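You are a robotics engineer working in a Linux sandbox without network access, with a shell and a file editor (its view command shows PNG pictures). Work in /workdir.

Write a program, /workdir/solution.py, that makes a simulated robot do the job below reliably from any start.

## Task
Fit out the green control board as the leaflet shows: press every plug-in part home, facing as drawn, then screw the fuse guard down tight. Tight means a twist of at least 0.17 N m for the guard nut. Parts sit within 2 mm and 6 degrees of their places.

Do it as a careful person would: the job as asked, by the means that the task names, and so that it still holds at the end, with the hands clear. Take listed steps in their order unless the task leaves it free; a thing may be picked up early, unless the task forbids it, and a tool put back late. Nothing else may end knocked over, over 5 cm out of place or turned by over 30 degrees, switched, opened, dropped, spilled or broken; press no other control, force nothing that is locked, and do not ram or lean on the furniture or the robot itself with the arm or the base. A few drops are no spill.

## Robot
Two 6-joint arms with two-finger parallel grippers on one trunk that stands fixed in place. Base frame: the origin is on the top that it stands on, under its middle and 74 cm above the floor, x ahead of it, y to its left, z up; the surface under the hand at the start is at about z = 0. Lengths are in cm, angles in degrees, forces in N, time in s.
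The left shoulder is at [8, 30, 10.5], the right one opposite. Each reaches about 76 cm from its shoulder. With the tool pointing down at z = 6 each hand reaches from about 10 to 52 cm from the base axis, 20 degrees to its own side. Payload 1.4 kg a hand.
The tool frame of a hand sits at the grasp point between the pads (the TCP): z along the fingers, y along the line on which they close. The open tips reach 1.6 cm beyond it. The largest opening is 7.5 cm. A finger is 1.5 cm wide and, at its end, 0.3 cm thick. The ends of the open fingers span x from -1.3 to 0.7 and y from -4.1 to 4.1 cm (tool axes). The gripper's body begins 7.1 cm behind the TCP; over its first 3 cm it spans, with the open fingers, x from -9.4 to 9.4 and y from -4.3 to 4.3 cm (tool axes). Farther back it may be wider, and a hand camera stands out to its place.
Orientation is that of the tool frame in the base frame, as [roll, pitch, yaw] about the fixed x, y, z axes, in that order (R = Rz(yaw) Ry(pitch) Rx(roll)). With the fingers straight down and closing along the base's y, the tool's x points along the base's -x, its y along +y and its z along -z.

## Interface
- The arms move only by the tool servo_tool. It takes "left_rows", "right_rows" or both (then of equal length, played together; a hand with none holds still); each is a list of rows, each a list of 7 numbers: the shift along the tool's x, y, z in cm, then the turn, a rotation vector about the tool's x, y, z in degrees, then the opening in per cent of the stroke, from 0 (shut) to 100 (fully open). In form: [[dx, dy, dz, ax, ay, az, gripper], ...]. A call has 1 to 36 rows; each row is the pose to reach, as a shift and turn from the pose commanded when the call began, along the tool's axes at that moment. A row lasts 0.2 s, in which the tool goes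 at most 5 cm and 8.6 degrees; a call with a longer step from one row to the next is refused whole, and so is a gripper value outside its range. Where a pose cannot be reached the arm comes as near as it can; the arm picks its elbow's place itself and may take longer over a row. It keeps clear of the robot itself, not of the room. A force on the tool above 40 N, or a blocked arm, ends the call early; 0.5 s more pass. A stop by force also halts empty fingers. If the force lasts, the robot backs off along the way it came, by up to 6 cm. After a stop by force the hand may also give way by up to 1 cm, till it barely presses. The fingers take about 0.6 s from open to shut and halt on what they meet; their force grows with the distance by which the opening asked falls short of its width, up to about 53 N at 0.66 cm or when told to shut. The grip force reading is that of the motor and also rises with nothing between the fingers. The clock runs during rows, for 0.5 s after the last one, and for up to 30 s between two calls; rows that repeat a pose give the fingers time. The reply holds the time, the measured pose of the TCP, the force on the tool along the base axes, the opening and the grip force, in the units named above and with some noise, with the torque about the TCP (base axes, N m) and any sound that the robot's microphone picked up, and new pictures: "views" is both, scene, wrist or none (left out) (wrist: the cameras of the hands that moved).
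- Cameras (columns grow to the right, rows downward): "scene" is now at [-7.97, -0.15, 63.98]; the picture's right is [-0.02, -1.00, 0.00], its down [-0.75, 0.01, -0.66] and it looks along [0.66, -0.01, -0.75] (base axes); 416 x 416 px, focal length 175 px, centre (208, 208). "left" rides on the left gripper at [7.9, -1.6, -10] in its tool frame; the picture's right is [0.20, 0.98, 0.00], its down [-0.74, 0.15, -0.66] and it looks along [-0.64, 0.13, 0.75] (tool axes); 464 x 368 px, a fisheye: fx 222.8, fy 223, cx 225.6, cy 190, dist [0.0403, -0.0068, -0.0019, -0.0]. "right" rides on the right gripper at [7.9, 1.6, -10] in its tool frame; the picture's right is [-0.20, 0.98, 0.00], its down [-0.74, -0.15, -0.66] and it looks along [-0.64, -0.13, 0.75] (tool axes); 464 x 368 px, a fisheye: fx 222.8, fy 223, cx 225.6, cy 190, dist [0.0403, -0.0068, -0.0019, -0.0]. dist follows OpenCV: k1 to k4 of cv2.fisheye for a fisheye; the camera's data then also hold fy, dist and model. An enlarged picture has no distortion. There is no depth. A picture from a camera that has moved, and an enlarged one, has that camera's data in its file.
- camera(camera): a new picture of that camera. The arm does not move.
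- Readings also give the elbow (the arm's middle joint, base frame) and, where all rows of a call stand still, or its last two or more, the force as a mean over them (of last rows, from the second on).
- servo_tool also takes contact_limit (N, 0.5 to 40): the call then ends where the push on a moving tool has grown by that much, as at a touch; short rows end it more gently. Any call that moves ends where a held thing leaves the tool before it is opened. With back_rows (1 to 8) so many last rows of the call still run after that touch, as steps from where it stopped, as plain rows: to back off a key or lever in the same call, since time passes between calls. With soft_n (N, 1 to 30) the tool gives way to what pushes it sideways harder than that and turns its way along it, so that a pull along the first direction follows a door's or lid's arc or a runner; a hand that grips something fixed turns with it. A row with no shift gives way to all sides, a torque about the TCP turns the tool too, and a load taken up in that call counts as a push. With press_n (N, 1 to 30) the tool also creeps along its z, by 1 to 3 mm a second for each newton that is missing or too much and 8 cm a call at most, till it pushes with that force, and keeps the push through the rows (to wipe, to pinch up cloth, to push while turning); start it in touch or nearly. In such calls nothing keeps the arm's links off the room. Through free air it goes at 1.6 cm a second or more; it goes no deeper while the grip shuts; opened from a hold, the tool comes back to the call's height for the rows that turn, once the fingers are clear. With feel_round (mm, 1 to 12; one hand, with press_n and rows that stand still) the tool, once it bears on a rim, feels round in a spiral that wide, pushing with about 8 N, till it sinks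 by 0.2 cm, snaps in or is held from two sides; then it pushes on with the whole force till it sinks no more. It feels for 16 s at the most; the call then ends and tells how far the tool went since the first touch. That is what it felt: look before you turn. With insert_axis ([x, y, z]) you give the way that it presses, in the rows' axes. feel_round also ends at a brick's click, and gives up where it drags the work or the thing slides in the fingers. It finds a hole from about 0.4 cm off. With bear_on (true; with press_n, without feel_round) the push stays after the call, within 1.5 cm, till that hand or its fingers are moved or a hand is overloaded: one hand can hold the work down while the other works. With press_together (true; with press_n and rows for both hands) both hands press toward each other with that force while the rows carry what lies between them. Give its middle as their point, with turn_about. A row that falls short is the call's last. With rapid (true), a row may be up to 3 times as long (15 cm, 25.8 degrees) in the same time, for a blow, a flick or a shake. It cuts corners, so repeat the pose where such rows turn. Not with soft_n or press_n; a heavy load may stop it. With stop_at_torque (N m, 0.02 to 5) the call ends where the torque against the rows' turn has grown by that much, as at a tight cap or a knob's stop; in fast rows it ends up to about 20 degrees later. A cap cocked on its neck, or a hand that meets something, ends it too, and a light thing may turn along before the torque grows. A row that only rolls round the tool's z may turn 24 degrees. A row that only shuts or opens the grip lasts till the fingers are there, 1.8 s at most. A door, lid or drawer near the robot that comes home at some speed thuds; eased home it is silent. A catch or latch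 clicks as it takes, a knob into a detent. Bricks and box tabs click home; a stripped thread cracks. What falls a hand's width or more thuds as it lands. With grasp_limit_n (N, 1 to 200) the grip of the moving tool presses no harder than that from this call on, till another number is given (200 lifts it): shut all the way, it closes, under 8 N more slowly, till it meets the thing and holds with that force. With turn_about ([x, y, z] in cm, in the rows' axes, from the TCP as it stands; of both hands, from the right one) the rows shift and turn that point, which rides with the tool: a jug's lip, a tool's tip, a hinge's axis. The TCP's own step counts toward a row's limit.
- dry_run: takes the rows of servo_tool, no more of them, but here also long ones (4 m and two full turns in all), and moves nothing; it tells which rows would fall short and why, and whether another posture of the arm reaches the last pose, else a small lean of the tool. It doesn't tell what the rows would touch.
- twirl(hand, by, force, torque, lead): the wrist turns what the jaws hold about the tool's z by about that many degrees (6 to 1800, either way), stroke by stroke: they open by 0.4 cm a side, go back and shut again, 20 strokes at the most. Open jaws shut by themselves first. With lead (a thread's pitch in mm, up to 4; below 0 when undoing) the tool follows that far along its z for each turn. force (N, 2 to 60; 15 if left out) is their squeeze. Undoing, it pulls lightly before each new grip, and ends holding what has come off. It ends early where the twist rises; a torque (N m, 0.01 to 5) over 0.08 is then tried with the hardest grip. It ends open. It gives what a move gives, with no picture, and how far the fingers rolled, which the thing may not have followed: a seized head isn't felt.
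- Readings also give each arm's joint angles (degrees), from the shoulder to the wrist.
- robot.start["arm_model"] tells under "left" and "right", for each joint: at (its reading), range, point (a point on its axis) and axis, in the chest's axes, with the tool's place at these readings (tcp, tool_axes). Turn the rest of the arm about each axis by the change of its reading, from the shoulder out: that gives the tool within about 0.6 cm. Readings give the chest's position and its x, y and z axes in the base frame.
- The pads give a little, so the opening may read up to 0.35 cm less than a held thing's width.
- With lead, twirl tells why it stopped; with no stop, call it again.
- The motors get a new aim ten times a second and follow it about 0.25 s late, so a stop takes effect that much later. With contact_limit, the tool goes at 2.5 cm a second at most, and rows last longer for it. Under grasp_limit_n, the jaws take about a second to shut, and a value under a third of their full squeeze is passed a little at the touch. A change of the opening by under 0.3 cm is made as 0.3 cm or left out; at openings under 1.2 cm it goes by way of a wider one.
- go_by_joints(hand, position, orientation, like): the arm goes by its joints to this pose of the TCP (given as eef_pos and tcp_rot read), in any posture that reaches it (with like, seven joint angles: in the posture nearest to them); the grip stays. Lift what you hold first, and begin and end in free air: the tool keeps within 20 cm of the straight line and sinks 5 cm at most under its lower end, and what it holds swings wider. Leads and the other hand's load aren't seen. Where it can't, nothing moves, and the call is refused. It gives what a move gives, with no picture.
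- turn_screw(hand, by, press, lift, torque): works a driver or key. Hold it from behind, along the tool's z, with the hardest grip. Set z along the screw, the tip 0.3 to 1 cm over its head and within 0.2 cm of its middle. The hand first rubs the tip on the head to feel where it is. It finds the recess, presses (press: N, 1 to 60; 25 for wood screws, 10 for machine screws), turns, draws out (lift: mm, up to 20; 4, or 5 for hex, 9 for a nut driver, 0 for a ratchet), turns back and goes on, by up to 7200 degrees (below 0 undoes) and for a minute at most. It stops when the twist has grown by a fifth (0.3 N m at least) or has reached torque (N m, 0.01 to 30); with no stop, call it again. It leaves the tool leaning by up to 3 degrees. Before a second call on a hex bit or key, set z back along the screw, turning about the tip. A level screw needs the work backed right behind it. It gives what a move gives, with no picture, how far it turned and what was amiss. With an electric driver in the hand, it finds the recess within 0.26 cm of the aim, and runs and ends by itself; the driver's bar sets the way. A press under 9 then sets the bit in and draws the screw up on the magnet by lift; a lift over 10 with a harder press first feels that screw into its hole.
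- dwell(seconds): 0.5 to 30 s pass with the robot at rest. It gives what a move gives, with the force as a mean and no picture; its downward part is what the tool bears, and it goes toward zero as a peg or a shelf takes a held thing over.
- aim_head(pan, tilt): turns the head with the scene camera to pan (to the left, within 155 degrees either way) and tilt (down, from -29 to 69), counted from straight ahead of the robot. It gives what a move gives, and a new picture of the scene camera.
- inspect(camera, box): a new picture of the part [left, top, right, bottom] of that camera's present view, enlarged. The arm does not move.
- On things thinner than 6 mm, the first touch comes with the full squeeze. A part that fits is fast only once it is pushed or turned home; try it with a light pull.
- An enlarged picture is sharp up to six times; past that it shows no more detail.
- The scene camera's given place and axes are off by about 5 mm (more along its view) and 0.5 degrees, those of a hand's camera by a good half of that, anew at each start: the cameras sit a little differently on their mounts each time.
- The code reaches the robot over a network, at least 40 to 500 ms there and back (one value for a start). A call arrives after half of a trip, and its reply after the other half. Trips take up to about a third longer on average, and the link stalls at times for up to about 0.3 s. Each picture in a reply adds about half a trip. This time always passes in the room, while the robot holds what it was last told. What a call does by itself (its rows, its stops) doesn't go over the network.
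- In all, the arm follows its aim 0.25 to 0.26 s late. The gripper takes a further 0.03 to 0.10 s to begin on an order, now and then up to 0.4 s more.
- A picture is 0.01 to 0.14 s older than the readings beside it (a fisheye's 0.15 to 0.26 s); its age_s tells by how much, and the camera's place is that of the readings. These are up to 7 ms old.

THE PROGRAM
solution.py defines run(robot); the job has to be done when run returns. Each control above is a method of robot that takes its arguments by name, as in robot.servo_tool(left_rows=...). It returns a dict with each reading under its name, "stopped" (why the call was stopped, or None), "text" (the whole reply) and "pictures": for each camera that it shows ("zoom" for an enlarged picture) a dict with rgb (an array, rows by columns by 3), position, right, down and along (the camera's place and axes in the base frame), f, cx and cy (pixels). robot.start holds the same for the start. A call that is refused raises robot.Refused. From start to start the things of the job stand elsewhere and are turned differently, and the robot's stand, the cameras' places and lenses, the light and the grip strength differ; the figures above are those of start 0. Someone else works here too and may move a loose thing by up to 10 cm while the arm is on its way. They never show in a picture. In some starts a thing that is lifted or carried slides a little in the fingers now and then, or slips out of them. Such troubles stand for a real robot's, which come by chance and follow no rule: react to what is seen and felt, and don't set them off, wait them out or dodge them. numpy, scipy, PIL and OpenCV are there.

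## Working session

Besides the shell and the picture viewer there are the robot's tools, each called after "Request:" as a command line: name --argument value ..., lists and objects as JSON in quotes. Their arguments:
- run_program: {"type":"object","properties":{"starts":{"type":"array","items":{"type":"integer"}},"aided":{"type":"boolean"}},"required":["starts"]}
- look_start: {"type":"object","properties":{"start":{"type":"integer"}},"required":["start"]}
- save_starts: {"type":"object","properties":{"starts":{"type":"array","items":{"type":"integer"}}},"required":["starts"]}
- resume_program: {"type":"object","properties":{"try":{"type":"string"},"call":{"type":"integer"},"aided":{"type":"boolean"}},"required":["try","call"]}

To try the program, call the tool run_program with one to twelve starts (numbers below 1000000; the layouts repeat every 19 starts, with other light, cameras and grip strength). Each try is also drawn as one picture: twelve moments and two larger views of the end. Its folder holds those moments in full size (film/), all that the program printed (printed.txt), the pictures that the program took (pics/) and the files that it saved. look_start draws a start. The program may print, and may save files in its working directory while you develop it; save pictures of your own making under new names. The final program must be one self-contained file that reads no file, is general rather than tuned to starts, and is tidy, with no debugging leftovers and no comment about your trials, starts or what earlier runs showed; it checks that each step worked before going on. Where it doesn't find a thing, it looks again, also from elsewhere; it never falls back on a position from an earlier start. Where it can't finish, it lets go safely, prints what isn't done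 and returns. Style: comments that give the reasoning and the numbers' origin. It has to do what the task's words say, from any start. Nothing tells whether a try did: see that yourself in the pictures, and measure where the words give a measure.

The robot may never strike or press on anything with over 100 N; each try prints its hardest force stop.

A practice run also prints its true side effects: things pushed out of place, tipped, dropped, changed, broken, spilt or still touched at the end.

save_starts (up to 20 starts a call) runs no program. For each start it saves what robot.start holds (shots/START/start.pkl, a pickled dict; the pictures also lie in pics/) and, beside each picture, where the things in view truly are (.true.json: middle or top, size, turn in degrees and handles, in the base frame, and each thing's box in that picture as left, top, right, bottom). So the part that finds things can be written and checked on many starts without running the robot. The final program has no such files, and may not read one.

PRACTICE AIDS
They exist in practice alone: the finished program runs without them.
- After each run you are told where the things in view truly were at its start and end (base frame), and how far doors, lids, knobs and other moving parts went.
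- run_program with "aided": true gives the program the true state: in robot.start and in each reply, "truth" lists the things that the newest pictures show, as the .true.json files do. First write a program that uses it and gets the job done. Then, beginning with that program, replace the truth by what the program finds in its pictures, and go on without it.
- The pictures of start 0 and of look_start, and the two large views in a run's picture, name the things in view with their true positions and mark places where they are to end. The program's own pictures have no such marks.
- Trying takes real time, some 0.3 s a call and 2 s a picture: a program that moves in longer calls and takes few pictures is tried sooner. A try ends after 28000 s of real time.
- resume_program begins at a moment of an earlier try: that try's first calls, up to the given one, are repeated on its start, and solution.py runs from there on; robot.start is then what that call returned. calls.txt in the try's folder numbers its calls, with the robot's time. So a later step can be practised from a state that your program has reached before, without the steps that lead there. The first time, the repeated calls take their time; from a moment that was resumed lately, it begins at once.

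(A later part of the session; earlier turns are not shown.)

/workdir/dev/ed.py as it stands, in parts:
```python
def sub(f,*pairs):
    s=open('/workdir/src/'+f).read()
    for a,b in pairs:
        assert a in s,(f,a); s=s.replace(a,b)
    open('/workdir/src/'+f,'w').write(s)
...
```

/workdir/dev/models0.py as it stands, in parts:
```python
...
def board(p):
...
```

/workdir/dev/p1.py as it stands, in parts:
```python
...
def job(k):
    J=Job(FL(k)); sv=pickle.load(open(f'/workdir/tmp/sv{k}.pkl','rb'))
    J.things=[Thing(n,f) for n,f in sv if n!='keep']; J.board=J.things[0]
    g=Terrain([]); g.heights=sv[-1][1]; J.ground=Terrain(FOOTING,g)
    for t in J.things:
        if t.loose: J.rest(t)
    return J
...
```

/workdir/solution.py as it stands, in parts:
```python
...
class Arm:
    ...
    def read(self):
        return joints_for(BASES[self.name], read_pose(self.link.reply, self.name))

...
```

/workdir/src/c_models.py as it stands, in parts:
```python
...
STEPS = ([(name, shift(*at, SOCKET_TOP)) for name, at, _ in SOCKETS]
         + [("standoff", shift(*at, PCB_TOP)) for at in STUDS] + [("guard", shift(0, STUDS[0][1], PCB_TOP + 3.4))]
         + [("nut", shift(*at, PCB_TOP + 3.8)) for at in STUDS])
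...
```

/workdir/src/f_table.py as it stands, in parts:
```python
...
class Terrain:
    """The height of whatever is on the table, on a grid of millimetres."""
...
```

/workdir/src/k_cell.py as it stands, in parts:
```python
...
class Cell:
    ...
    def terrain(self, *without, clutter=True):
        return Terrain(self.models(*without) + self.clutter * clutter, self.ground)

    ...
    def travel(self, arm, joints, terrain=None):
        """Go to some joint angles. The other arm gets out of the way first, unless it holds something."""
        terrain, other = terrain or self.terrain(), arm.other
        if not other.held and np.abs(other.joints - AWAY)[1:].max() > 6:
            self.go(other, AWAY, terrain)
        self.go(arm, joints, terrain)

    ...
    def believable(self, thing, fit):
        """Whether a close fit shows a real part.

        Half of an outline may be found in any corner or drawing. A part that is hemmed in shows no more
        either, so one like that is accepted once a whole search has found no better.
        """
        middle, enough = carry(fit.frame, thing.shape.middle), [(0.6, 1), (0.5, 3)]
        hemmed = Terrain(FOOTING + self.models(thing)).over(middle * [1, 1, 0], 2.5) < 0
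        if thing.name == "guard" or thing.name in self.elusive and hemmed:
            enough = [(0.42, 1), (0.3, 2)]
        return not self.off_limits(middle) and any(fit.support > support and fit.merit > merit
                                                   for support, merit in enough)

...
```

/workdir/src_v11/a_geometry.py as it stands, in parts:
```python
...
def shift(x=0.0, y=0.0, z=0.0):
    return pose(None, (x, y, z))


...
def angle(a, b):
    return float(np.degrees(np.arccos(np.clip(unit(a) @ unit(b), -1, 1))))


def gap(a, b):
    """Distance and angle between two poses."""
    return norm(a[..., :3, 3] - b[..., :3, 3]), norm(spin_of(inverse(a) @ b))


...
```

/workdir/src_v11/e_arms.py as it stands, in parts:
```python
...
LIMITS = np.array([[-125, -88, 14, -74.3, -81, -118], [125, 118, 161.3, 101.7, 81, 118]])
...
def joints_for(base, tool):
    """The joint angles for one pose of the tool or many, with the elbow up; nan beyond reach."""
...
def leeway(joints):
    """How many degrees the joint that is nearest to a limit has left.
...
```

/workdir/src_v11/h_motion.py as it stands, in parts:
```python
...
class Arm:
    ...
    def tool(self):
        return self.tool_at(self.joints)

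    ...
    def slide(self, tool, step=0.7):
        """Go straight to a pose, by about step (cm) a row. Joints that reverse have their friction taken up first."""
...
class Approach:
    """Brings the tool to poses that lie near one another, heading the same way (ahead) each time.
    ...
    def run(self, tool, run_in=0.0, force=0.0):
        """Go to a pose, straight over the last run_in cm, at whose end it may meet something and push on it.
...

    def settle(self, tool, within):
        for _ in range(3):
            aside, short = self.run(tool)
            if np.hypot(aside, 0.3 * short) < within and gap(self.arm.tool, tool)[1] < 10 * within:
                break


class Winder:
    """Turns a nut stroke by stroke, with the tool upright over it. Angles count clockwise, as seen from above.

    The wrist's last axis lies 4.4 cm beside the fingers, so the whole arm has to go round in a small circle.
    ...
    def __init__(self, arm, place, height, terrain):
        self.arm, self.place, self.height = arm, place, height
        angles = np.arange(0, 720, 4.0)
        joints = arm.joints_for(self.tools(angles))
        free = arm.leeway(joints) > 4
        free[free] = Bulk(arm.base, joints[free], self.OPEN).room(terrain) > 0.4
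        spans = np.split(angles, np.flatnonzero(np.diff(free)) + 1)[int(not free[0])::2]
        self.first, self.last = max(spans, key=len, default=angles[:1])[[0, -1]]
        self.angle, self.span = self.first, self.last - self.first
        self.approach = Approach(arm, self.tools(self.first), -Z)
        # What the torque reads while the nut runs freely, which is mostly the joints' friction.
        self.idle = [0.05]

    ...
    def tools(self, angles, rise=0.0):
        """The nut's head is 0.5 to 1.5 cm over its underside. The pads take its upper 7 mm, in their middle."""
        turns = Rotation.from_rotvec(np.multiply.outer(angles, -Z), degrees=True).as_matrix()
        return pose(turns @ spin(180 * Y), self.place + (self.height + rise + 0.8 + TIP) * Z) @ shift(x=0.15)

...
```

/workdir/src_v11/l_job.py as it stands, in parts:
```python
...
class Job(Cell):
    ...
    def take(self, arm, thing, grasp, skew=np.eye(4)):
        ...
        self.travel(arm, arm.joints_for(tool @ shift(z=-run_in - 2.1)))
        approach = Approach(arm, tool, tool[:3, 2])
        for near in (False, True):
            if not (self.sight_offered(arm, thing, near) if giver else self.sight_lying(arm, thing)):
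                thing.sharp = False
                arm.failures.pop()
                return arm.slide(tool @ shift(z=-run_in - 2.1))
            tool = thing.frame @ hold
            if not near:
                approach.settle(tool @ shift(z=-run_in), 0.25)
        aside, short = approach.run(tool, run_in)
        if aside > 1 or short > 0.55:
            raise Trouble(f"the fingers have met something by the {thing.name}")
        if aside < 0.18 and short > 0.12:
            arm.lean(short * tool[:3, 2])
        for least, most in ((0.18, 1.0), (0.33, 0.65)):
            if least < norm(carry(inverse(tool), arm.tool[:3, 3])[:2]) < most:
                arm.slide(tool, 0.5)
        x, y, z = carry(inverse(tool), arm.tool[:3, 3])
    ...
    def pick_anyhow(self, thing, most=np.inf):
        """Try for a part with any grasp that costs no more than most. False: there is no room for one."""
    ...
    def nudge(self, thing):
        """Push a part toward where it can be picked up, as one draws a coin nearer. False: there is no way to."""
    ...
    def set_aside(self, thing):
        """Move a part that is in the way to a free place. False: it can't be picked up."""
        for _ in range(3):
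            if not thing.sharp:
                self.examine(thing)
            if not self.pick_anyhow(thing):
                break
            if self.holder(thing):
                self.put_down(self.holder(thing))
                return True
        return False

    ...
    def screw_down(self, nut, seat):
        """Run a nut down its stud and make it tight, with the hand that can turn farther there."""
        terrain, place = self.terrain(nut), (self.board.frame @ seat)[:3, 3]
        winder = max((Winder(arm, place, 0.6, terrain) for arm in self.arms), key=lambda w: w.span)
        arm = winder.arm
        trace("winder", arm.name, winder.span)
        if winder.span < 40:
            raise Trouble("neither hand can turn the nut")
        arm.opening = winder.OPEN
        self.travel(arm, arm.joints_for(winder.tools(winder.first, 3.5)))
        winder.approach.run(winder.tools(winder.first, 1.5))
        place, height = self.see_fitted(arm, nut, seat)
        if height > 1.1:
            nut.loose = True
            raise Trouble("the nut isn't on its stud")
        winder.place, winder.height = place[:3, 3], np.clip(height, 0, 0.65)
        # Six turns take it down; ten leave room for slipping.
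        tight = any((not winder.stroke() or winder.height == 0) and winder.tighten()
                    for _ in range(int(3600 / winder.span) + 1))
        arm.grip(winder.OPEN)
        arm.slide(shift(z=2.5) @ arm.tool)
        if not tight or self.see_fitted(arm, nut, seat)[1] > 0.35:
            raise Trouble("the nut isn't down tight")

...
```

```bash
cd /workdir; X='candidate|survey' ./F 031_start167 483 575 | cut -c1-200 | head -60; grep -hE "examine (standoff|orange|arming|relay|radio)" runs/030_start152/log.txt | awk '{print $5,$6,$7,$8,$9,$10}' | sort | uniq | head -40 | tr '\n' ';'; cat src/i_plan.py
```

```text
 483 STEP orange fuse 0
 483 go left 1 [ 0. -40. 85. 10. 0. 0.]
 487 go right 1 [-13.97 5.76 100.58 74.79 27.93 57.36]
 491 go right 1 [ 17.17 5.74 85.44 89.32 -10.59 93.59]
 494 #79 board sup 0.80
 494 #80 examine arming plug sup 0.52 merit 6.01
 494 #81 follow arming plug sup 0.51 merit 5.96
 494 any pick arming plug inf 3.83
 494 anyhow arming plug right 2.05 [-8. 0. 0.] 0.70
 494 go right 2 [ 26.17 17.81 82.2 86.23 0.05 -63.15]
 503 #82 follow arming plug sup 0.62 merit 6.61
 503 sighted [0.21 1.66]
 506 run right 0.0 aside 0.80 short 1.98 ang 2.15
 509 run right 0.0 aside 0.77 short 1.87 ang 2.38
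 512 run right 0.0 aside 0.85 short 1.52 ang 2.33
 512 #83 follow arming plug sup 0.58 merit 6.06
 512 sighted [0.53 1.75]
 516 STOPPED stopped in row 12 (right hand): the force on the tool passed its limit at 41 N (the readings are from after
 516 KEY stopped in row 12 (right hand) the force on the tool passed its limit at 41 N (the readings are from after the 
 518 TROUBLE the right arm stopped: stopped in row 12 (right hand): the force on the tool passed its limit at 41 N (the 
 518 STEP orange fuse 1
 524 go right 1 [ 0. -40. 85. 10. 0. 0.]
 529 go right 1 [-8.22 14.55 88.38 81.96 22.71 45.34]
 552 go right 2 [ 21.3 16.59 74.31 94.5 -15.23 71.04]
 556 #87 board sup 0.81
 556 #88 examine arming plug sup 0.49 merit 5.81
 556 TROUBLE there is no arming plug where one seemed to be
 556 STEP orange fuse 2
 556 go right 1 [ 0. -40. 85. 10. 0. 0.]
 564 go left 1 [-32.05 31.46 61.99 86.82 -9.35 -56.81]
arming plug sup 0.80 merit 8.48;orange fuse sup 0.84 merit 4.10;orange fuse sup 0.87 merit 8.11;radio sup 0.86 merit 2.76 ;radio sup 0.89 merit 4.39 ;relay sup 0.88 merit 12.29 ;relay sup 0.88 merit 5.75 ;relay sup 0.94 merit 11.90 ;relay sup 0.96 merit 9.79 ;standoff sup 0.08 merit -0.36 ;standoff sup 0.18 merit -1.45 ;standoff sup 0.22 merit 0.09 ;standoff sup 0.23 merit 0.01 ;standoff sup 0.23 merit 0.12 ;standoff sup 0.24 merit 0.62 ;standoff sup 0.26 merit 2.32 ;standoff sup 0.30 merit 0.29 ;standoff sup 0.30 merit 1.27 ;standoff sup 0.32 merit 0.54 ;standoff sup 0.33 merit 1.60 ;standoff sup 0.35 merit 3.10 ;standoff sup 0.37 merit 0.68 ;standoff sup 0.38 merit 0.60 ;standoff sup 0.39 merit 1.85 ;standoff sup 0.40 merit 1.65 ;standoff sup 0.41 merit 1.55 ;standoff sup 0.42 merit 1.61 ;standoff sup 0.43 merit 0.25 ;standoff sup 0.43 merit 1.43 ;standoff sup 0.44 merit 1.38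 ;standoff sup 0.46 merit 1.48 ;standoff sup 0.47 merit 0.48 ;standoff sup 0.48 merit 1.41 ;standoff sup 0.48 merit 1.59 ;standoff sup 0.49 merit 1.72 ;standoff sup 0.50 merit 1.59 ;standoff sup 0.51 merit 2.84 ;standoff sup 0.52 merit 0.57 ;standoff sup 0.52 merit 1.52 ;standoff sup 0.53 merit 0.74 ;

# ----------------------------------------------------------------------------------------------
# Planning how to hold a part. Costs are in points; a hand-over counts as much as a poor grasp.
# ----------------------------------------------------------------------------------------------

HAND_OVER = 4.0
# The line from a hand's camera to its fingertips, in the tool's frame.
SIGHT = unit([-7.9, 0, 11.6])


@dataclass
class Grasp:
    """One way to hold a part or, with arrays, many."""
    frame: np.ndarray  # the tool's pose in the part's frame
    centre: np.ndarray  # the middle of what the pads touch, in the part's frame
    width: np.ndarray
    wide: np.ndarray  # the opening to come and go with
    dip: np.ndarray  # how far the tips reach past the nearest point of the part
    cost: np.ndarray

    def __getitem__(self, index):
        return Grasp(*(np.asarray(field)[index] for field in vars(self).values()))

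    @staticmethod
    def joined(batches):
        return Grasp(*(np.concatenate(fields) for fields in zip(*(vars(batch).values() for batch in batches))))


def faces(shape, axis):
    """The shape as two pads see it that close along an axis, in cells of a millimetre.

    Gives the cells' places, how far out the shape reaches in each toward either pad, and the same for
    only those faces that may be squeezed: the flats of its body, and not pins, loop or antenna.
    """
    points = skin(shape, 0.09)
    out = np.outer([1, -1], points @ axis)
    firm = np.zeros(out.shape, bool)
    for solid in shape.solids:
        if np.ptp(solid.corners, axis=0).prod() > 0.8:
            inside = (points @ solid.planes[:, :3].T + solid.planes[:, 3]).max(1) < 0.02
            firm |= inside & (out > np.outer([1, -1], solid.corners @ axis).max(1, keepdims=True) - 0.03)
    plane = swing(Z, axis)[:, :2]
    cells, index = np.unique(np.round(points @ plane / 0.1), axis=0, return_inverse=True)
    reach, flats = np.full((2, 2, len(cells)), -9.0)
    for side in (0, 1):
        np.maximum.at(reach[side], index, out[side])
        np.maximum.at(flats[side], index[firm[side]], out[side, firm[side]])
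    return 0.1 * cells @ plane.T, reach, flats


@lru_cache(None)
def grasps(name):
    """All sound ways to hold a part, in steps of 15 degrees and 3 mm."""
    shape, batches = PARTS[name], []
    axes = {"guard": [Y], "nut": [Z] + [r @ X for r in TURNS[1:12:2]]}
    for axis in axes.get("nut" if name == "standoff" else name, [X, Y, Z]):
        cells, reach, flats = faces(shape, axis)
        for flip, tilt in ((flip, tilt) for flip in (1, -1) for tilt in range(0, 360, 15)):
            along = spin(tilt * axis) @ (X if abs(axis[2]) > 0.5 else -Z)
            if name == "guard" and abs(along[2]) < 0.8:
                continue
            rotation = np.column_stack([np.cross(flip * axis, along), flip * axis, along])
            x, z = cells @ rotation[:, 0], cells @ along
            count, step = min(int(np.ptp(x) / 0.6) + 1, 8), max(np.ptp(x) / 20, 0.3)
            aside, dip = (a.ravel() for a in np.meshgrid(np.arange(-count, count + 1) * step, np.arange(0.7, 2.7, 0.3)))
            tx = shape.middle @ rotation[:, 0] + aside
            # The guard is so long that only what lies near the fingers counts as its nearest point.
            tz = np.where(np.abs(x - tx[:, None]) < (0.6 if name == "guard" else 9), z, 99).min(1) + dip - TIP
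            depth = on_pad(x - tx[:, None], z - tz[:, None])
            # Whatever comes within a millimetre of the pads may end up between them.
            outmost = np.where(depth[:, None] > -0.1, reach, -9).max(2)
            touch = (depth > 0) & (flats >= outmost[..., None] - 0.04).all(1)
            weights = touch / np.maximum(touch.sum(1, keepdims=True), 1)
            cx, cz = weights @ x, weights @ z
            # The patch should lie well inside the pad, and be wide enough that the part can't swivel.
            hold = on_pad(cx - tx, cz - tz)
            spread = np.sqrt(np.maximum(weights @ (x * x + z * z) - cx ** 2 - cz ** 2, 0))
            middle = flip * (outmost[:, 0] - outmost[:, 1]) / 2
            centre = np.c_[cx, middle, cz] @ rotation.T
            cost = (10 * np.maximum(0.42 - hold, 0) + 4 * np.maximum(0.45 - spread, 0)
                    + 0.4 * norm(np.cross(centre - shape.middle, axis)) + 2 * (outmost.sum(1) < 0.6)
                    + 2 * np.maximum(dip - 1.6, 0))  # deep between the fingers, a part lies in their shadow
            batch = Grasp(pose(rotation, np.c_[tx, middle, tz] @ rotation.T), centre, outmost.sum(1),
                          np.maximum(outmost.sum(1) + 0.9, 1.7), dip, cost)
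            batches.append(batch[(touch.sum(1) > 8) & (hold > 0.17) & (spread > 0.2)])
    return Grasp.joined(batches)


def likeliest(costs, count, noise=2.0):
    """The indices of some of the cheapest, shuffled a little so that they aren't all alike."""
    order = np.argsort(costs + CHANCE.uniform(0, noise, len(costs)))[:count]
    return order[np.isfinite(costs[order])]


def grasp_costs(arm, frames, holds, terrain, costs, lift):
    """What it costs to have these grasps on a part at the best of some poses, and which pose that is.

    The hand has to be able to back off along its fingers, and to rise by lift. Tips that brush
    what is under them do no harm, so 1.5 mm less room will do there than beside them.
    """
    tools = (frames[:, None] @ holds.frame).reshape(-1, 4, 4)
    costs = np.where(tools[:, 2, 2] < -0.55, costs.ravel(), np.inf)
    tried = np.flatnonzero(np.isfinite(costs))
    tools, held = tools[tried], holds[tried % len(holds.cost)]
    backed = tools @ pose(None, np.outer(-held.dip - 3, Z))
    joints = arm.joints_for(np.array([tools, backed, shift(z=lift) @ tools]))
    free = arm.leeway(joints).min(0)
    clear = terrain.over(carry(tools, hand_points(ENDS, held.wide)), 0.1).min(-1) > 0
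    guess = np.where(clear & (free > 3), costs[tried] + 0.15 * np.maximum(14 - free, 0), np.inf)
    for failure in arm.failures if len(tools) else []:
        far, turned = gap(tools, failure)
        guess += 4 * np.maximum(1 - np.maximum(far / 3, turned / 50), 0)
    best = likeliest(guess, 2000)
    tools, held = tools[best], held[best]
    tips = np.min([terrain.room(carry(tools, hand_points(TIPS, opening)), (0.1, 0.2, 0.3, 0.5), 0.15)
                   for opening in (held.width, held.wide)], 0)
    rest = terrain.room(carry(tools, hand_points(REST, held.wide)), (0.5, 1.2))
    best, tips, rest = (a[(tips > 0.09) & (rest > 0.4)] for a in (best, tips, rest))
    own = Bulk(arm.base, joints[:2, best], 3.0).own_room(terrain).min(0)
    costs = np.full(len(costs), np.inf)
    costs[tried[best]] = np.where(own > 0.45, guess[best] + 16 * (0.5 - tips) ** 2 + 1.2 - rest + 2.5 - own, np.inf)
    costs = costs.reshape(len(frames), -1)
    return costs.min(0), costs.argmin(0)


def slant(frames, holds):
    """How many degrees the tool leans from straight down."""
    return np.degrees(np.arccos(np.clip(-(frames[:, None] @ holds.frame)[..., 2, 2], -1, 1)))


def pick_costs(arm, thing, holds, terrain):
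    frames = thing.frame[None]
    return grasp_costs(arm, frames, holds, terrain, holds.cost + (slant(frames, holds) / 45) ** 2, 3)[0]


def any_pick(arms, thing, terrain, most):
    """The best way to pick a part up at all, as arm, grasp and skew; None if each costs more than most.

    For want of room or reach the hand may come less deep, and askew: the pads square the part up as they close.
    """
    sound, pad, found = grasps(thing.name), np.array([-0.3, 0, 1.1]), []
    points = carry(inverse(sound.frame), skin(thing.shape))
    flats = [np.abs(side * points[..., 1] - sound.width[:, None] / 2) < 0.08 for side in (1, -1)]
    skews = sorted((abs(lean) / 6 + abs(roll) / 12 + 6 * back, lean, roll, back)
                   for lean in (0, 8, -8, 17, -17) for roll in (0, 20, -20) for back in (0, 0.3))
    for cost, lean, roll, back in skews:
        if cost > min([option[0] - 2 for option in found], default=most):
            break
        skew = turned_about(np.eye(4), spin([lean, 0, roll]), pad)
        # Both pads still have to meet their flats, or the part is flipped away.
        x, _, z = np.moveaxis((points + back * Z - skew[:3, 3]) @ skew[:3, :3], -1, 0)
        bite = np.min([np.where(flat, on_pad(x, z), 0).max(1) for flat in flats], 0)
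        holds = replace(sound, frame=sound.frame @ shift(z=-back), wide=sound.wide + np.hypot(lean, roll) / 35,
                        dip=sound.dip - back, cost=sound.cost + cost + 8 * np.maximum(0.45 - bite, 0))[bite > 0.2]
        for arm in arms:
            costs = pick_costs(arm, thing, replace(holds, frame=holds.frame @ skew), terrain)
            found += [(costs[i], arm, holds[i], skew) for i in likeliest(costs, 1, 0.5) if costs[i] < most]
    trace("any pick", thing.name, most, min([option[0] for option in found], default=np.inf))
    return min(found, key=lambda option: option[0])[1:] if found else None


def awkwardness(places):
    """By how many cm places lie too far from both arms, or too near the robot, for a hand to come from any side."""
    reach = np.min([norm(places[..., :2] - base[:2, 3]) for base in BASES.values()], 0)
    return np.maximum([reach - 46, 18 - reach, 15 - norm(places[..., :2]), 5 - places[..., 0]], 0).sum(0)


def any_nudge(arms, thing, terrain):
    """The best way to push a part 4 cm with shut fingers, toward where it is easier to pick up; None if there is none.

    Gives the arm, the tool's pose behind the part and the shift that it is to make.
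    """
    points, lengths = carry(thing.frame, skin(thing.shape)), np.arange(0, 12, 1.5)[:, None]
    floor, ways = points[:, 2].min(), np.array([spin(a * Z) @ X for a in np.arange(0, 360, 7.5)])
    ahead = points + (lengths[..., None] * ways)[:, :, None]
    # It may graze things, but neither run into them nor fall off what it lies on.
    gaps = terrain.over(ahead, -0.3).min(-1)
    free = np.cumprod((gaps > np.minimum(gaps[0], 0) - 0.3) & (terrain.over(ahead, 0.1).min(-1) < 0.5), 0)
    room = sum(terrain.over(ahead, margin).min(-1) > -0.3 for margin in (0.5, 1.2, 2.5))
    badness = awkwardness(ahead.mean(2)) - 1.5 * room
    # A way that only pays after several pushes counts for less.
    gains = (free * (badness[0] - badness))[3:] * np.sqrt(lengths[3] / lengths[3:])
    gains = gains.max(0) + np.minimum(gains[0], 0)
    if gains.max() < 0.5:
        return None
    turns = ROTATIONS[ROTATIONS[:, 2, 2] < -0.55]
    picks, behind = CHANCE.choice(np.flatnonzero(gains >= 0.5), len(turns)), CHANCE.uniform(0.4, 2.2, len(turns))
    rear = ((thing.middle - points) @ ways.T).max(0)[picks]
    tools = pose(turns, thing.middle - (rear + behind)[:, None] * ways[picks]) @ shift(z=-TIP)
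    tools[:, 2, 3] += floor + 0.2 - carry(tools, hand_points(ENDS, 0))[..., 2].min(1)
    pushes, shut = (behind + 3.5)[:, None] * ways[picks], np.zeros(len(tools))
    holds, found = Grasp(tools, tools[:, :3, 3], shut, shut, shut, behind + 1 / turns[:, 2, 2] ** 2 - gains[picks]), []
    for arm in arms:
        costs = holds.cost
        for share, ground in ((0, Terrain([thing.model], terrain)), (0.5, terrain), (1, terrain)):
            moved = replace(holds, frame=pose(None, share * pushes) @ tools)
            costs = grasp_costs(arm, np.eye(4)[None], moved, ground, costs[None], 3)[0]
        found += [(costs[i], arm, tools[i], pushes[i]) for i in likeliest(costs, 1, 0.5)]
    return min(found, key=lambda option: option[0])[1:] if found else None


@lru_cache(None)
def resting_poses(shape):
    """The poses in which a shape lies on the table, over the origin, and rights itself from a tilt of 8 degrees."""
    corners, poses = shape.corners - shape.middle, []
    around = np.array([spin(a * Z) @ X for a in range(0, 360, 3)])
    for down in unit(np.unique(ConvexHull(corners).equations[:, :3].round(3), axis=0)):
        lying = corners @ swing(down, -Z).T
        height = -lying[:, 2].min()
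        if (lying[lying[:, 2] < 0.02 - height] @ around.T).max(0).min() > 0.14 * height:
            poses.append(pose(swing(down, -Z), height * Z) @ shift(*-shape.middle))
    return np.array(poses)


def resting_place(arm, terrain):
    """A pose in which a hand can set its part down: with room round it, in both arms' reach, and best upright."""
    shape, count = arm.held.shape, 4000
    # If the hand can't lay it on a face, it goes down as it hangs under an upright tool, and topples a little.
    hanging = turn(180 * Y) @ inverse(arm.grasp.frame)
    rests = np.array([shift(z=-carry(hanging, shape.corners)[:, 2].min()) @ hanging, *resting_poses(shape)])
    odds = np.where(np.abs(rests[:, 2, 2]) > 0.99, 1, 3 / len(rests))
    odds[0] = 1
    kinds = CHANCE.choice(len(rests), count, p=odds / odds.sum())
    spots = CHANCE.uniform((12, -45, 0), (50, 45, 0), (count, 3))
    turns = Rotation.from_euler("z", CHANCE.uniform(0, 360, (count, 1)), degrees=True).as_matrix()
    frames = pose(turns, spots) @ rests[kinds]
    footprints = carry(frames, skin(shape, 1.5)) * [1, 1, 0]
    room = sum(terrain.over(footprints, margin).min(1) >= 0 for margin in (1.2, 2.5, 4))
    # Where the fingertips stand out under the part, it has to fall the last bit.
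    fall = np.maximum(-carry(frames @ arm.grasp.frame, hand_points(ENDS, arm.grasp.wide))[..., 2].min(1), 0)
    frames[:, 2, 3] += fall + 0.25
    far = np.max([norm(spots[:, :2] - base[:2, 3]) for base in BASES.values()], 0)
    costs = (1.5 * (3 - room) + np.maximum(far - 42, 0) / 4 + np.maximum(18 - spots[:, 0], 0) / 3 + 4 * fall
             + 2 * (frames[:, 2, 2] < 0.9) + 3 * (kinds == 0))
    costs = np.where(room > 0, costs, np.inf)[:, None] + (slant(frames, arm.grasp[None]) / 45) ** 2
    cost, index = grasp_costs(arm, frames, arm.grasp[None], terrain, costs, 3)
    if not np.isfinite(cost[0]):
        raise Trouble(f"there is no free place for the {arm.held.name}")
    return frames[index[0]]


def seat_costs(arm, name, seats, holds, terrain):
    """A push should go along the fingers and through the part's middle."""
    lean = slant(seats, holds)
    costs = holds.cost + (lean / 24) ** 2 + 1.5 * norm(holds.centre[:, :2])
    return grasp_costs(arm, seats, holds, terrain, np.where(lean < 40, costs, np.inf), entry(name) + 2)


def entry(name):
    """How high over its seat a part is when it first meets its socket or stud."""
    return {"standoff": STUD_TOP - PCB_TOP, "guard": STUD_TOP - PCB_TOP - 3.4,
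            "nut": STUD_TOP - PCB_TOP - 3.8}.get(name, -PINS[0])


def pair_costs(first, second):
    """For each of some grasps and each of some others: the cost of having both hands on the part at once."""
    apart = norm(first.centre[:, None] - second.centre)
    i, j = np.nonzero((first.frame[:, :3, 2] @ second.frame[:, :3, 2].T < 0.3) | (apart > 8))
    for points in (ENDS, np.vstack([TIPS, REST])):
        room = np.min([hand_clearance(carry(inverse(a.frame) @ b.frame, hand_points(points, b.width)),
                                      a.width[:, None], a.wide[:, None]).min(-1, initial=9)
                       for a, b in ((first[i], second[j]), (second[j], first[i]))], 0)
        i, j, room = (a[room > 0.17] for a in (i, j, room))
    costs = np.full((len(first.cost), len(second.cost)), np.inf)
    # The hands' cameras place each other best when their lines of sight to the part cross squarely.
    parallel = np.abs(((first.frame[i, :3, :3] @ SIGHT) * (second.frame[j, :3, :3] @ SIGHT)).sum(-1))
    costs[i, j] = HAND_OVER + 14 * np.maximum(0.55 - room, 0) ** 2 + 7 * np.maximum(parallel - 0.7, 0)
    return costs


def chains(holds, starts, ends):
    """Ways from a first grasp to a last, as lists of (arm, index), the cheapest first.

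    starts and ends give each arm's cost for each grasp. A tool can lean only some 35 degrees near
    the table, so a part that lies the wrong way up goes from hand to hand, once or twice.
    """
    found = []
    for arm in starts:
        costs = starts[arm] + ends[arm]
        found += [(costs[i], [(arm, i)]) for i in likeliest(costs, 12, 0.2)]
    for twice in (False, True):
        if min([cost for cost, _ in found], default=99) < (1 + twice) * HAND_OVER + 3:
            break
        for arm in starts:
            first = likeliest(starts[arm], 30 if twice else 80)
            middle = (likeliest(holds.cost, 200, 8.0) if twice
                      else likeliest(ends[arm.other], 4000 // max(len(first), 8)))
            last = likeliest(ends[arm], 40) if twice else middle
            if not len(first) or not len(last):
                continue
            costs = starts[arm][first, None] + pair_costs(holds[first], holds[middle])
            if twice:
                onward = pair_costs(holds[middle], holds[last]) + ends[arm][last]
                costs += holds.cost[middle] + onward.min(1)
            else:
                costs += ends[arm.other][middle]
            for i, j in zip(*np.unravel_index(likeliest(costs.ravel(), 25, 0.8), costs.shape)):
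                chain = [(arm, first[i]), (arm.other, middle[j])]
                found.append((costs[i, j], chain + [(arm, last[onward[j].argmin()])] if twice else chain))
    return [chain for _, chain in sorted(found, key=lambda pair: pair[0])]


ROTATIONS = Rotation.random(30000, CHANCE).as_matrix()


@lru_cache(None)
def offering_poses(arm):
    """Poses of the tool between the arms, low enough that a part which slips doesn't fall far."""
    tools = pose(ROTATIONS, CHANCE.uniform((15, -15, 10), (42, 15, 24), (len(ROTATIONS), 3)))
    return tools[np.minimum(*[arm.leeway(arm.joints_for(tools @ shift(z=z))) for z in (0, -5)]) > 8]


def meeting(arm, offered, taken, terrain):
    """The joint angles at which a hand can offer a part to the other one; None if there are none."""
    tools = offering_poses(arm)
    theirs = tools @ inverse(offered.frame) @ taken.frame
    joints = [arm.joints_for(tools), arm.other.joints_for(theirs),
              arm.other.joints_for(theirs @ shift(z=-taken.dip - 3))]
    free = np.min([a.leeway(j) for a, j in zip((arm, arm.other, arm.other), joints)], 0)
    costs = np.where(free > 7, 0.1 * np.maximum(22 - free, 0) + 0.08 * tools[:, 2, 3], np.inf)
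    for i in likeliest(costs, 25, 0.3):
        giver = Bulk(arm.base, joints[0][i], offered.wide)
        taker = Bulk(arm.other.base, np.array(joints)[1:, i], taken.wide)
        high = min(giver.points[..., 2].min(), taker.points[..., 2].min()) > CEILING
        if high and giver.room(terrain) > 2 and (taker.room(terrain, giver, hands=False) > 2).all():
            return joints[0][i]
    return None


def lookouts(arm, point, distances, lean, anywhere=False):
    """Joint angles at which the hand's camera sees a point from between two distances, from up to lean off upright.

    Also gives the lines of sight. The point shows clear of the fingers, in the middle of the picture's upper half or
    anywhere in that.
    """
    shown = unit([0, -0.38, 1] + anywhere * CHANCE.uniform(-1, 1, (len(ROTATIONS), 3)) * [0.55, 0.22, 0])
    rays = (ROTATIONS @ shown[..., None])[..., 0]
    steep = -rays[:, 2] > np.cos(np.radians(lean))
    sights = rays[steep] * CHANCE.uniform(*distances, (steep.sum(), 1))
    joints = arm.joints_for(pose(ROTATIONS[steep], point - sights) @ inverse(arm.mount))
    free = arm.leeway(joints) > 6
    return joints[free], sights[free]
```

```bash
cd /workdir/dev; python show.py 031_start167 80 198 x0.6 >/dev/null; cat > /tmp/w.py <<'E'
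from show import *
from p1 import job
J=job(5); arm=J.arms[1]
for place in ([36.7,0.3,5.2],[36.7,5.2,5.2],[36.7,-17.3,5.2]):
  for arm in J.arms:
    w=Winder(arm,np.array(place),0.6,Terrain([]))
    print(place,arm.name,w.first,w.last,w.span,[[round(float(arm.leeway(arm.joints_for(w.tools(a,r)))),1) for r in (0,1.5,3.5)] for a in (w.first,(w.first+w.last)/2,w.last)], arm.joints_for(w.tools(w.first,3.5)).round(0))
print(LIMITS)
E
PYTHONPATH=.:$PYTHONPATH python /tmp/w.py
```

```text
[36.7, 0.3, 5.2] left 88.0 160.0 72.0 [[4.4, 0.2, -6.5], [9.3, 5.7, 0.4], [7.4, 7.4, 5.3]] [-48.  49.  23. 108.  -0.  40.]
[36.7, 0.3, 5.2] right 8.0 72.0 64.0 [[4.4, 0.3, -6.3], [9.1, 5.5, 0.2], [6.6, 6.6, 4.7]] [ 40.  49.  23. 108.  -0.  48.]
[36.7, 5.2, 5.2] left 280.0 516.0 236.0 [[4.7, 4.7, 4.7], [9.2, 5.5, 0.3], [6.7, 6.7, 6.7]] [ -33.   23.   65.   92.    0. -113.]
[36.7, 5.2, 5.2] right 56.0 68.0 12.0 [[4.5, 0.4, -6.1], [5.7, 1.7, -4.5], [5.9, 2.8, -3.0]] [ 44.  49.  24. 108.  -0. 100.]
[36.7, -17.3, 5.2] left 0.0 0.0 0.0 [[-99.0, -99.0, -99.0], [-99.0, -99.0, -99.0], [-99.0, -99.0, -99.0]] [-54.  nan  nan  nan   0. -54.]
[36.7, -17.3, 5.2] right 220.0 456.0 236.0 [[7.3, 7.3, 7.3], [17.6, 14.2, 9.7], [6.4, 6.4, 6.4]] [  29.    9.   83.   88.    0. -111.]
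[[-125.   -88.    14.   -74.3  -81.  -118. ]
 [ 125.   118.   161.3  101.7   81.   118. ]]
```

View /workdir/tmp/a.png

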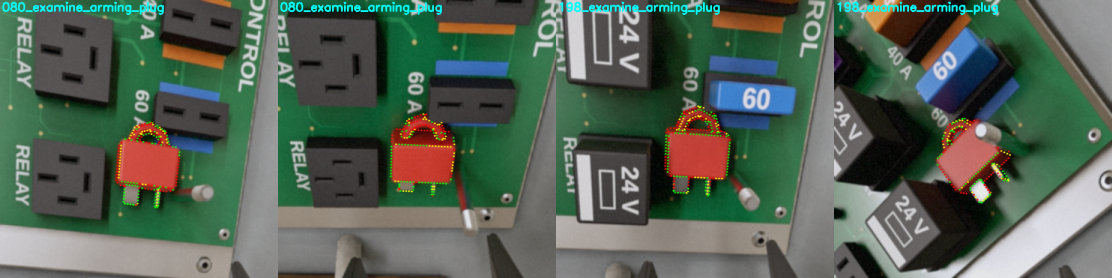

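```bash
cd /workdir; for r in runs/03[01]_*; do echo $r $(stat -c %y $r/d/0001* | cut -c12-19) $(stat -c %y $r/log.txt | cut -c12-19) calls $(wc -l < $r/calls.txt) pics $(ls $r/pics | grep -c png); done; cat runs/0{29,30,31}*/log.txt | grep -E " run (left|right) 0.0 " | awk '{s=$9; if(s>1.5)a++; else if(s>1.0)b++; else if(s>0.7)c++; n++} END{print n,a,b,c}'; grep -E " run (left|right) 0.0 " runs/0{29,30,31}*/log.txt | awk '$10>0.9 || $9>0.9' | cut -c1-130 | head -30; grep -n "STUD" src/c_models.py | head -4; cd dev; python show.py 031_start167 82 83 x0.6 >/dev/null; uptime
```

```text
runs/030_start152 18:39:32 19:51:12 calls 1357 pics 544
runs/030_start154 18:39:26 19:28:07 calls 1008 pics 284
runs/030_start164 18:39:29 19:26:56 calls 999 pics 260
runs/030_start169 18:39:27 19:29:37 calls 1077 pics 310
runs/031_start157 20:02:47 20:50:46 calls 1006 pics 412
runs/031_start158 20:02:50 21:22:22 calls 1505 pics 485
runs/031_start167 20:02:57 20:55:39 calls 886 pics 422
runs/031_start171 20:02:55 21:07:19 calls 1062 pics 280
1309 3  
runs/029_start153/log.txt: 219 c132 run right 0.0 aside 0.29 short -0.17 ang 0.30
runs/029_start153/log.txt: 222 c133 run right 0.0 aside 0.31 short 0.19 ang 0.48
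runs/029_start153/log.txt: 224 c134 run right 0.0 aside 0.19 short 0.14 ang 0.30
runs/029_start153/log.txt: 248 c149 run left 0.0 aside 0.14 short -0.02 ang 0.31
runs/029_start153/log.txt: 269 c161 run left 0.0 aside 0.11 short -0.09 ang 0.23
runs/029_start153/log.txt: 272 c163 run left 0.0 aside 0.24 short 0.03 ang 0.35
runs/029_start153/log.txt: 274 c164 run left 0.0 aside 0.16 short 0.17 ang 0.15
runs/029_start153/log.txt: 277 c165 run left 0.0 aside 0.04 short 0.02 ang 0.30
runs/029_start153/log.txt: 311 c174 run left 0.0 aside 0.20 short -0.02 ang 0.38
runs/029_start153/log.txt: 314 c176 run left 0.0 aside 0.14 short 0.14 ang 0.41
runs/029_start153/log.txt: 316 c177 run left 0.0 aside 0.05 short 0.21 ang 0.26
runs/029_start153/log.txt: 351 c186 run left 0.0 aside 0.10 short 0.01 ang 0.18
runs/029_start153/log.txt: 354 c188 run left 0.0 aside 0.08 short -0.17 ang 0.24
runs/029_start153/log.txt: 391 c198 run left 0.0 aside 0.07 short 0.18 ang 0.16
runs/029_start153/log.txt: 394 c200 run left 0.0 aside 0.08 short -0.03 ang 0.27
runs/029_start153/log.txt: 422 c207 run left 0.0 aside 0.07 short 0.11 ang 0.28
runs/029_start153/log.txt: 424 c209 run left 0.0 aside 0.13 short -0.20 ang 0.31
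runs/029_start153/log.txt: 427 c210 run left 0.0 aside 0.24 short -0.09 ang 0.42
runs/029_start153/log.txt: 429 c211 run left 0.0 aside 0.30 short 0.09 ang 0.39
runs/029_start153/log.txt: 457 c218 run left 0.0 aside 0.09 short -0.13 ang 0.28
runs/029_start153/log.txt: 460 c220 run left 0.0 aside 0.16 short 0.08 ang 0.35
runs/029_start153/log.txt: 463 c221 run left 0.0 aside 0.10 short -0.11 ang 0.22
runs/029_start153/log.txt: 547 c257 run left 0.0 aside 0.21 short 0.05 ang 0.30
runs/029_start153/log.txt: 570 c271 run right 0.0 aside 0.07 short 0.03 ang 0.38
runs/029_start153/log.txt: 590 c283 run right 0.0 aside 0.18 short -0.07 ang 0.30
runs/029_start153/log.txt: 593 c285 run right 0.0 aside 0.12 short 0.12 ang 0.41
runs/029_start153/log.txt: 595 c286 run right 0.0 aside 0.15 short 0.03 ang 0.20
runs/029_start153/log.txt: 598 c287 run right 0.0 aside 0.14 short -0.15 ang 0.43
runs/029_start153/log.txt: 643 c303 run left 0.0 aside 0.15 short 0.06 ang 0.16
runs/029_start153/log.txt: 661 c315 run right 0.0 aside 0.15 short -0.04 ang 0.30
30:    return Shape([plate, *[rod("hole", 0.76, (-0.01, 0.41), (x, 0), 12) for x, _ in STUDS]], [spin(180 * Z)])
33:STUDS = [(-8.72, 5.0), (8.72, 5.0)]
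34:PCB_TOP, SOCKET_TOP, STUD_TOP = 1.44, 2.4, 6.0
68:         + [("standoff", shift(*at, PCB_TOP)) for at in STUDS] + [("guard", shift(0, STUDS[0][1], PCB_TOP + 3.4))]
 21:27:05 up 20:42,  0 users,  load average: 0.08, 0.14, 0.11
```

View /workdir/tmp/a.png

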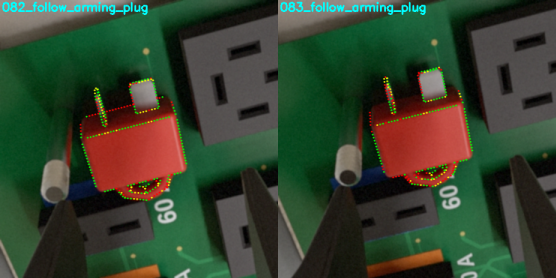

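```bash
cd /workdir; cp -r src src_v12; cd dev; cat > /tmp/e.py <<'E'
from ed import *
sub('h_motion.py',
('''    def settle(self, tool, within):
        for _ in range(3):
            aside, short = self.run(tool)
            if np.hypot(aside, 0.3 * short) < within and gap(self.arm.tool, tool)[1] < 10 * within:
                break
''','''    def settle(self, tool, within):
        """Come to a pose in free air. If something holds the tips up, gives by how many cm, and else 0."""
        for _ in range(3):
            aside, short = self.run(tool)
            if short > 0.9:  # friction alone makes for 0.7 at most
                return short
            if np.hypot(aside, 0.3 * short) < within and gap(self.arm.tool, tool)[1] < 10 * within:
                break
        return 0.0
'''),
('''        self.first, self.last = max(spans, key=len, default=angles[:1])[[0, -1]]
        self.angle, self.span = self.first, self.last - self.first
''','''        span = max(spans, key=len, default=angles[:1])
        self.first, self.last, self.span = span[0], span[-1], np.ptp(span)
        # Near full stretch the wrist can keep the tool upright only low down, and not at every angle.
        for self.rise in (3.5, 2.7, 2.0):
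            spare = np.minimum(arm.leeway(arm.joints_for(self.tools(span, self.rise))), 3)
            self.angle = span[spare.argmax()]
            if spare.max() > 1.5:
                break
'''),
('''        self.approach = Approach(arm, self.tools(self.first), -Z)
''','''        self.approach = Approach(arm, self.tools(self.first), -Z)
'''))
sub('l_job.py',
('''        self.travel(arm, arm.joints_for(winder.tools(winder.first, 3.5)))
        winder.approach.run(winder.tools(winder.first, 1.5))
''','''        self.travel(arm, arm.joints_for(winder.tools(winder.angle, winder.rise)))
        Approach(arm, winder.tools(winder.angle), -Z).run(winder.tools(winder.angle, 1.5))
'''),
('''            if not near:
                approach.settle(tool @ shift(z=-run_in), 0.25)
''','''            held_up = not near and approach.settle(tool @ shift(z=-run_in), 0.25)
            if held_up:
                # A finger has come down on something tall, such as a stud, so the hand lines up above that.
                run_in, approach = run_in + held_up + 0.8, Approach(arm, tool, tool[:3, 2])
                arm.slide(tool @ shift(z=-run_in - 0.5))
                approach.settle(tool @ shift(z=-run_in), 0.1)
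'''),
('''            if not self.pick_anyhow(thing):
                break
''','''            if not (self.pick_anyhow(thing) or self.nudge(thing)):
                break
'''))
sub('k_cell.py',('[(0.6, 1), (0.5, 3)]','[(0.6, 1), (0.5, 3), (0.35, 4)]'))
E
PYTHONPATH=.:$PYTHONPATH python /tmp/e.py; python build.py 6000; cat ../runs/0{2[4-9],3}*/log.txt | grep -E "#[0-9]+ examine" | awk '{if($(NF-2)<0.52 && $NF>3.3) print}' | cut -c1-80 | head -30; cat > /tmp/w.py <<'E'
from show import *
from p1 import job
rng=np.random.default_rng(1)
for k in range(19):
  J=job(k); out=[]
  for name,seat in STEPS[:-2]:
    t=next((t for t in J.things if t.name==name and t.loose),None)
    if t: t.frame,t.loose=J.board.frame@seat,False
  J.things=[t for t in J.things if t.name!='nut']; ter=J.terrain()
  for name,seat in STEPS[-2:]:
    place=(J.board.frame@seat)[:3,3]; res=[]
    for n in range(6):
      for a in J.arms: a.offsets=rng.normal(size=6)*[1,1.5,1.5,2.5,2,2]*(n>0)
      w=max((Winder(a,place,0.6,ter) for a in J.arms),key=lambda w:w.span); a=w.arm
      res.append((w.span,w.rise,float(a.leeway(a.joints_for(w.tools(w.angle,w.rise)))),float(a.leeway(a.joints_for(w.tools(w.first,0.6)))),float(np.isnan(a.joints_for(w.tools(np.array([w.first,w.last]),2.5))).any())))
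    r=np.array(res); out.append('%s span %d-%d rise %.1f lee %.1f %.1f nan %d'%(place[:2].round(0),r[:,0].min(),r[:,0].max(),*r[:,1:4].min(0),r[:,4].max()))
  print(k,*out,sep=' | ')
E
PYTHONPATH=.:$PYTHONPATH timeout 100 python /tmp/w.py
```

```text
3150 lines
 971 c464   #165 examine relay sup 0.26 merit 4.42
 144 c95   #37 examine relay sup 0.45 merit 4.09
1365 c771   #259 examine arming plug sup 0.42 merit 3.48
 556 c253   #88 examine arming plug sup 0.49 merit 5.81
1384 c598   #204 examine arming plug sup 0.49 merit 4.78
1422 c617   #210 examine arming plug sup 0.48 merit 5.93
1549 c678   #227 examine arming plug sup 0.44 merit 4.55
1584 c698   #233 examine arming plug sup 0.50 merit 5.97
1719 c761   #251 examine arming plug sup 0.49 merit 6.01
1756 c780   #257 examine arming plug sup 0.51 merit 5.97
1864 c814   #269 examine arming plug sup 0.51 merit 4.93
1970 c848   #281 examine arming plug sup 0.46 merit 4.64
2005 c867   #287 examine arming plug sup 0.50 merit 5.37
2056 c884   #293 examine arming plug sup 0.47 merit 5.23
0 | [36.  5.] span 232-232 rise 3.5 lee 7.3 7.4 nan 0 | [ 36. -12.] span 232-236 rise 3.5 lee 6.0 6.0 nan 0
1 | [31.  1.] span 232-236 rise 3.5 lee 5.8 6.4 nan 0 | [ 32. -17.] span 240-240 rise 3.5 lee 5.0 5.0 nan 0
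2 | [ 31. -10.] span 236-236 rise 3.5 lee 4.9 4.9 nan 0 | [ 31. -27.] span 240-244 rise 3.5 lee 4.6 4.6 nan 0
3 | [36. 15.] span 232-236 rise 3.5 lee 6.0 6.0 nan 0 | [36. -2.] span 232-236 rise 3.5 lee 4.3 4.3 nan 0
4 | [37. 15.] span 232-236 rise 3.5 lee 4.9 4.9 nan 0 | [37. -3.] span 232-236 rise 3.5 lee 4.8 4.8 nan 0
5 | [36.  0.] span 84-84 rise 3.5 lee 3.4 2.7 nan 0 | [ 36. -17.] span 236-236 rise 3.5 lee 6.4 6.4 nan 0
6 | [ 32. -10.] span 232-236 rise 3.5 lee 4.0 4.0 nan 0 | [ 32. -27.] span 240-244 rise 3.5 lee 4.0 4.0 nan 0
7 | [31. 15.] span 236-240 rise 3.5 lee 4.1 4.1 nan 0 | [31. -3.] span 232-236 rise 3.5 lee 5.3 5.3 nan 0
8 | [32. -1.] span 232-236 rise 3.5 lee 4.5 4.5 nan 0 | [ 32. -18.] span 236-240 rise 3.5 lee 5.1 5.1 nan 0
9 | [37.  6.] span 84-236 rise 3.5 lee 3.2 2.7 nan 0 | [ 37. -11.] span 232-236 rise 3.5 lee 5.8 6.8 nan 0
10 | [37. 25.] span 236-240 rise 3.5 lee 4.2 4.2 nan 0 | [37.  8.] span 232-236 rise 3.5 lee 4.4 4.4 nan 0
11 | [38.  6.] span 232-236 rise 3.5 lee 4.2 4.2 nan 0 | [ 38. -12.] span 232-236 rise 3.5 lee 4.3 4.3 nan 0
12 | [ 37. -15.] span 232-236 rise 3.5 lee 6.3 6.3 nan 0 | [ 37. -33.] span 232-240 rise 3.5 lee 4.4 4.4 nan 0
13 | [37.  5.] span 232-236 rise 3.5 lee 4.1 4.1 nan 0 | [ 37. -13.] span 236-236 rise 3.5 lee 4.2 4.2 nan 0
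14 | [37. -5.] span 232-236 rise 3.5 lee 4.6 6.8 nan 0 | [ 37. -22.] span 236-236 rise 3.5 lee 5.4 5.4 nan 0
15 | [36. -5.] span 232-236 rise 3.5 lee 4.1 4.1 nan 0 | [ 36. -22.] span 236-240 rise 3.5 lee 4.2 4.2 nan 0
16 | [ 36. -15.] span 232-236 rise 3.5 lee 4.4 4.4 nan 0 | [ 36. -32.] span 236-240 rise 3.5 lee 5.5 5.5 nan 0
17 | [37. 10.] span 232-236 rise 3.5 lee 5.0 5.0 nan 0 | [37. -8.] span 232-232 rise 3.5 lee 6.7 6.7 nan 0
18 | [36.  6.] span 232-236 rise 3.5 lee 5.3 5.3 nan 0 | [ 37. -11.] span 232-236 rise 3.5 lee 6.3 6.3 nan 0
```

```bash
cd /workdir/dev; cat > /tmp/e.py <<'E'
from ed import *
sub('h_motion.py',
('''        for self.rise in (3.5, 2.7, 2.0):
            spare = np.minimum(arm.leeway(arm.joints_for(self.tools(span, self.rise))), 3)
            self.angle = span[spare.argmax()]
''','''        for rise in (3.5, 2.7, 2.0):
            spare = np.minimum(arm.leeway(arm.joints_for(self.tools(span, rise))), 3)
            self.angle, self.rise = span[spare.argmax()], rise
'''))
sub('k_cell.py',('(0.35, 4)]','(0.4, 4.5)]'))
E
PYTHONPATH=.:$PYTHONPATH python /tmp/e.py; python build.py final; python lint.py; python build.py 4560; sed -i 's/range(19)/(5,9)/' /tmp/w.py; PYTHONPATH=.:$PYTHONPATH timeout 100 python /tmp/w.py; grep -n "settle(" ../src/*.py
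```

```text
3017 lines
unused: []
unused methods/attrs: []
unknown attrs: ['equations', 'start', 'Refused', 'catch_warnings', 'simplefilter']
long lines []
3150 lines
5 | [36.  0.] span 76-84 rise 3.5 lee 3.4 2.6 nan 0 | [ 36. -17.] span 232-236 rise 3.5 lee 6.7 6.7 nan 0
9 | [37.  6.] span 232-236 rise 3.5 lee 5.5 5.9 nan 0 | [ 37. -11.] span 232-236 rise 3.5 lee 7.0 7.0 nan 0
../src/h_motion.py:349:    def settle(self, tool, within):
../src/h_motion.py:410:        self.approach.settle(self.tools(self.first), 0.2)
../src/l_job.py:44:            self.approach.settle(self.over(self.top + 0.5), 0.12)
../src/l_job.py:161:            held_up = not near and approach.settle(tool @ shift(z=-run_in), 0.25)
../src/l_job.py:166:                approach.settle(tool @ shift(z=-run_in), 0.1)
../src/l_job.py:248:            approach.settle(shift(z=1.8) @ tool, 0.3)
```

```bash
cd /workdir/dev; cat > /tmp/e.py <<'E'
from ed import *
sub('l_job.py',('Approach(arm, winder.tools(winder.angle), -Z).run(winder.tools(winder.angle, 1.5))','winder.approach.run(winder.tools(winder.angle, 1.5))'))
E
PYTHONPATH=.:$PYTHONPATH python /tmp/e.py; python build.py 4560; python -c "import ast;ast.parse(open('../solution.py').read())"
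```

```text
3150 lines
```

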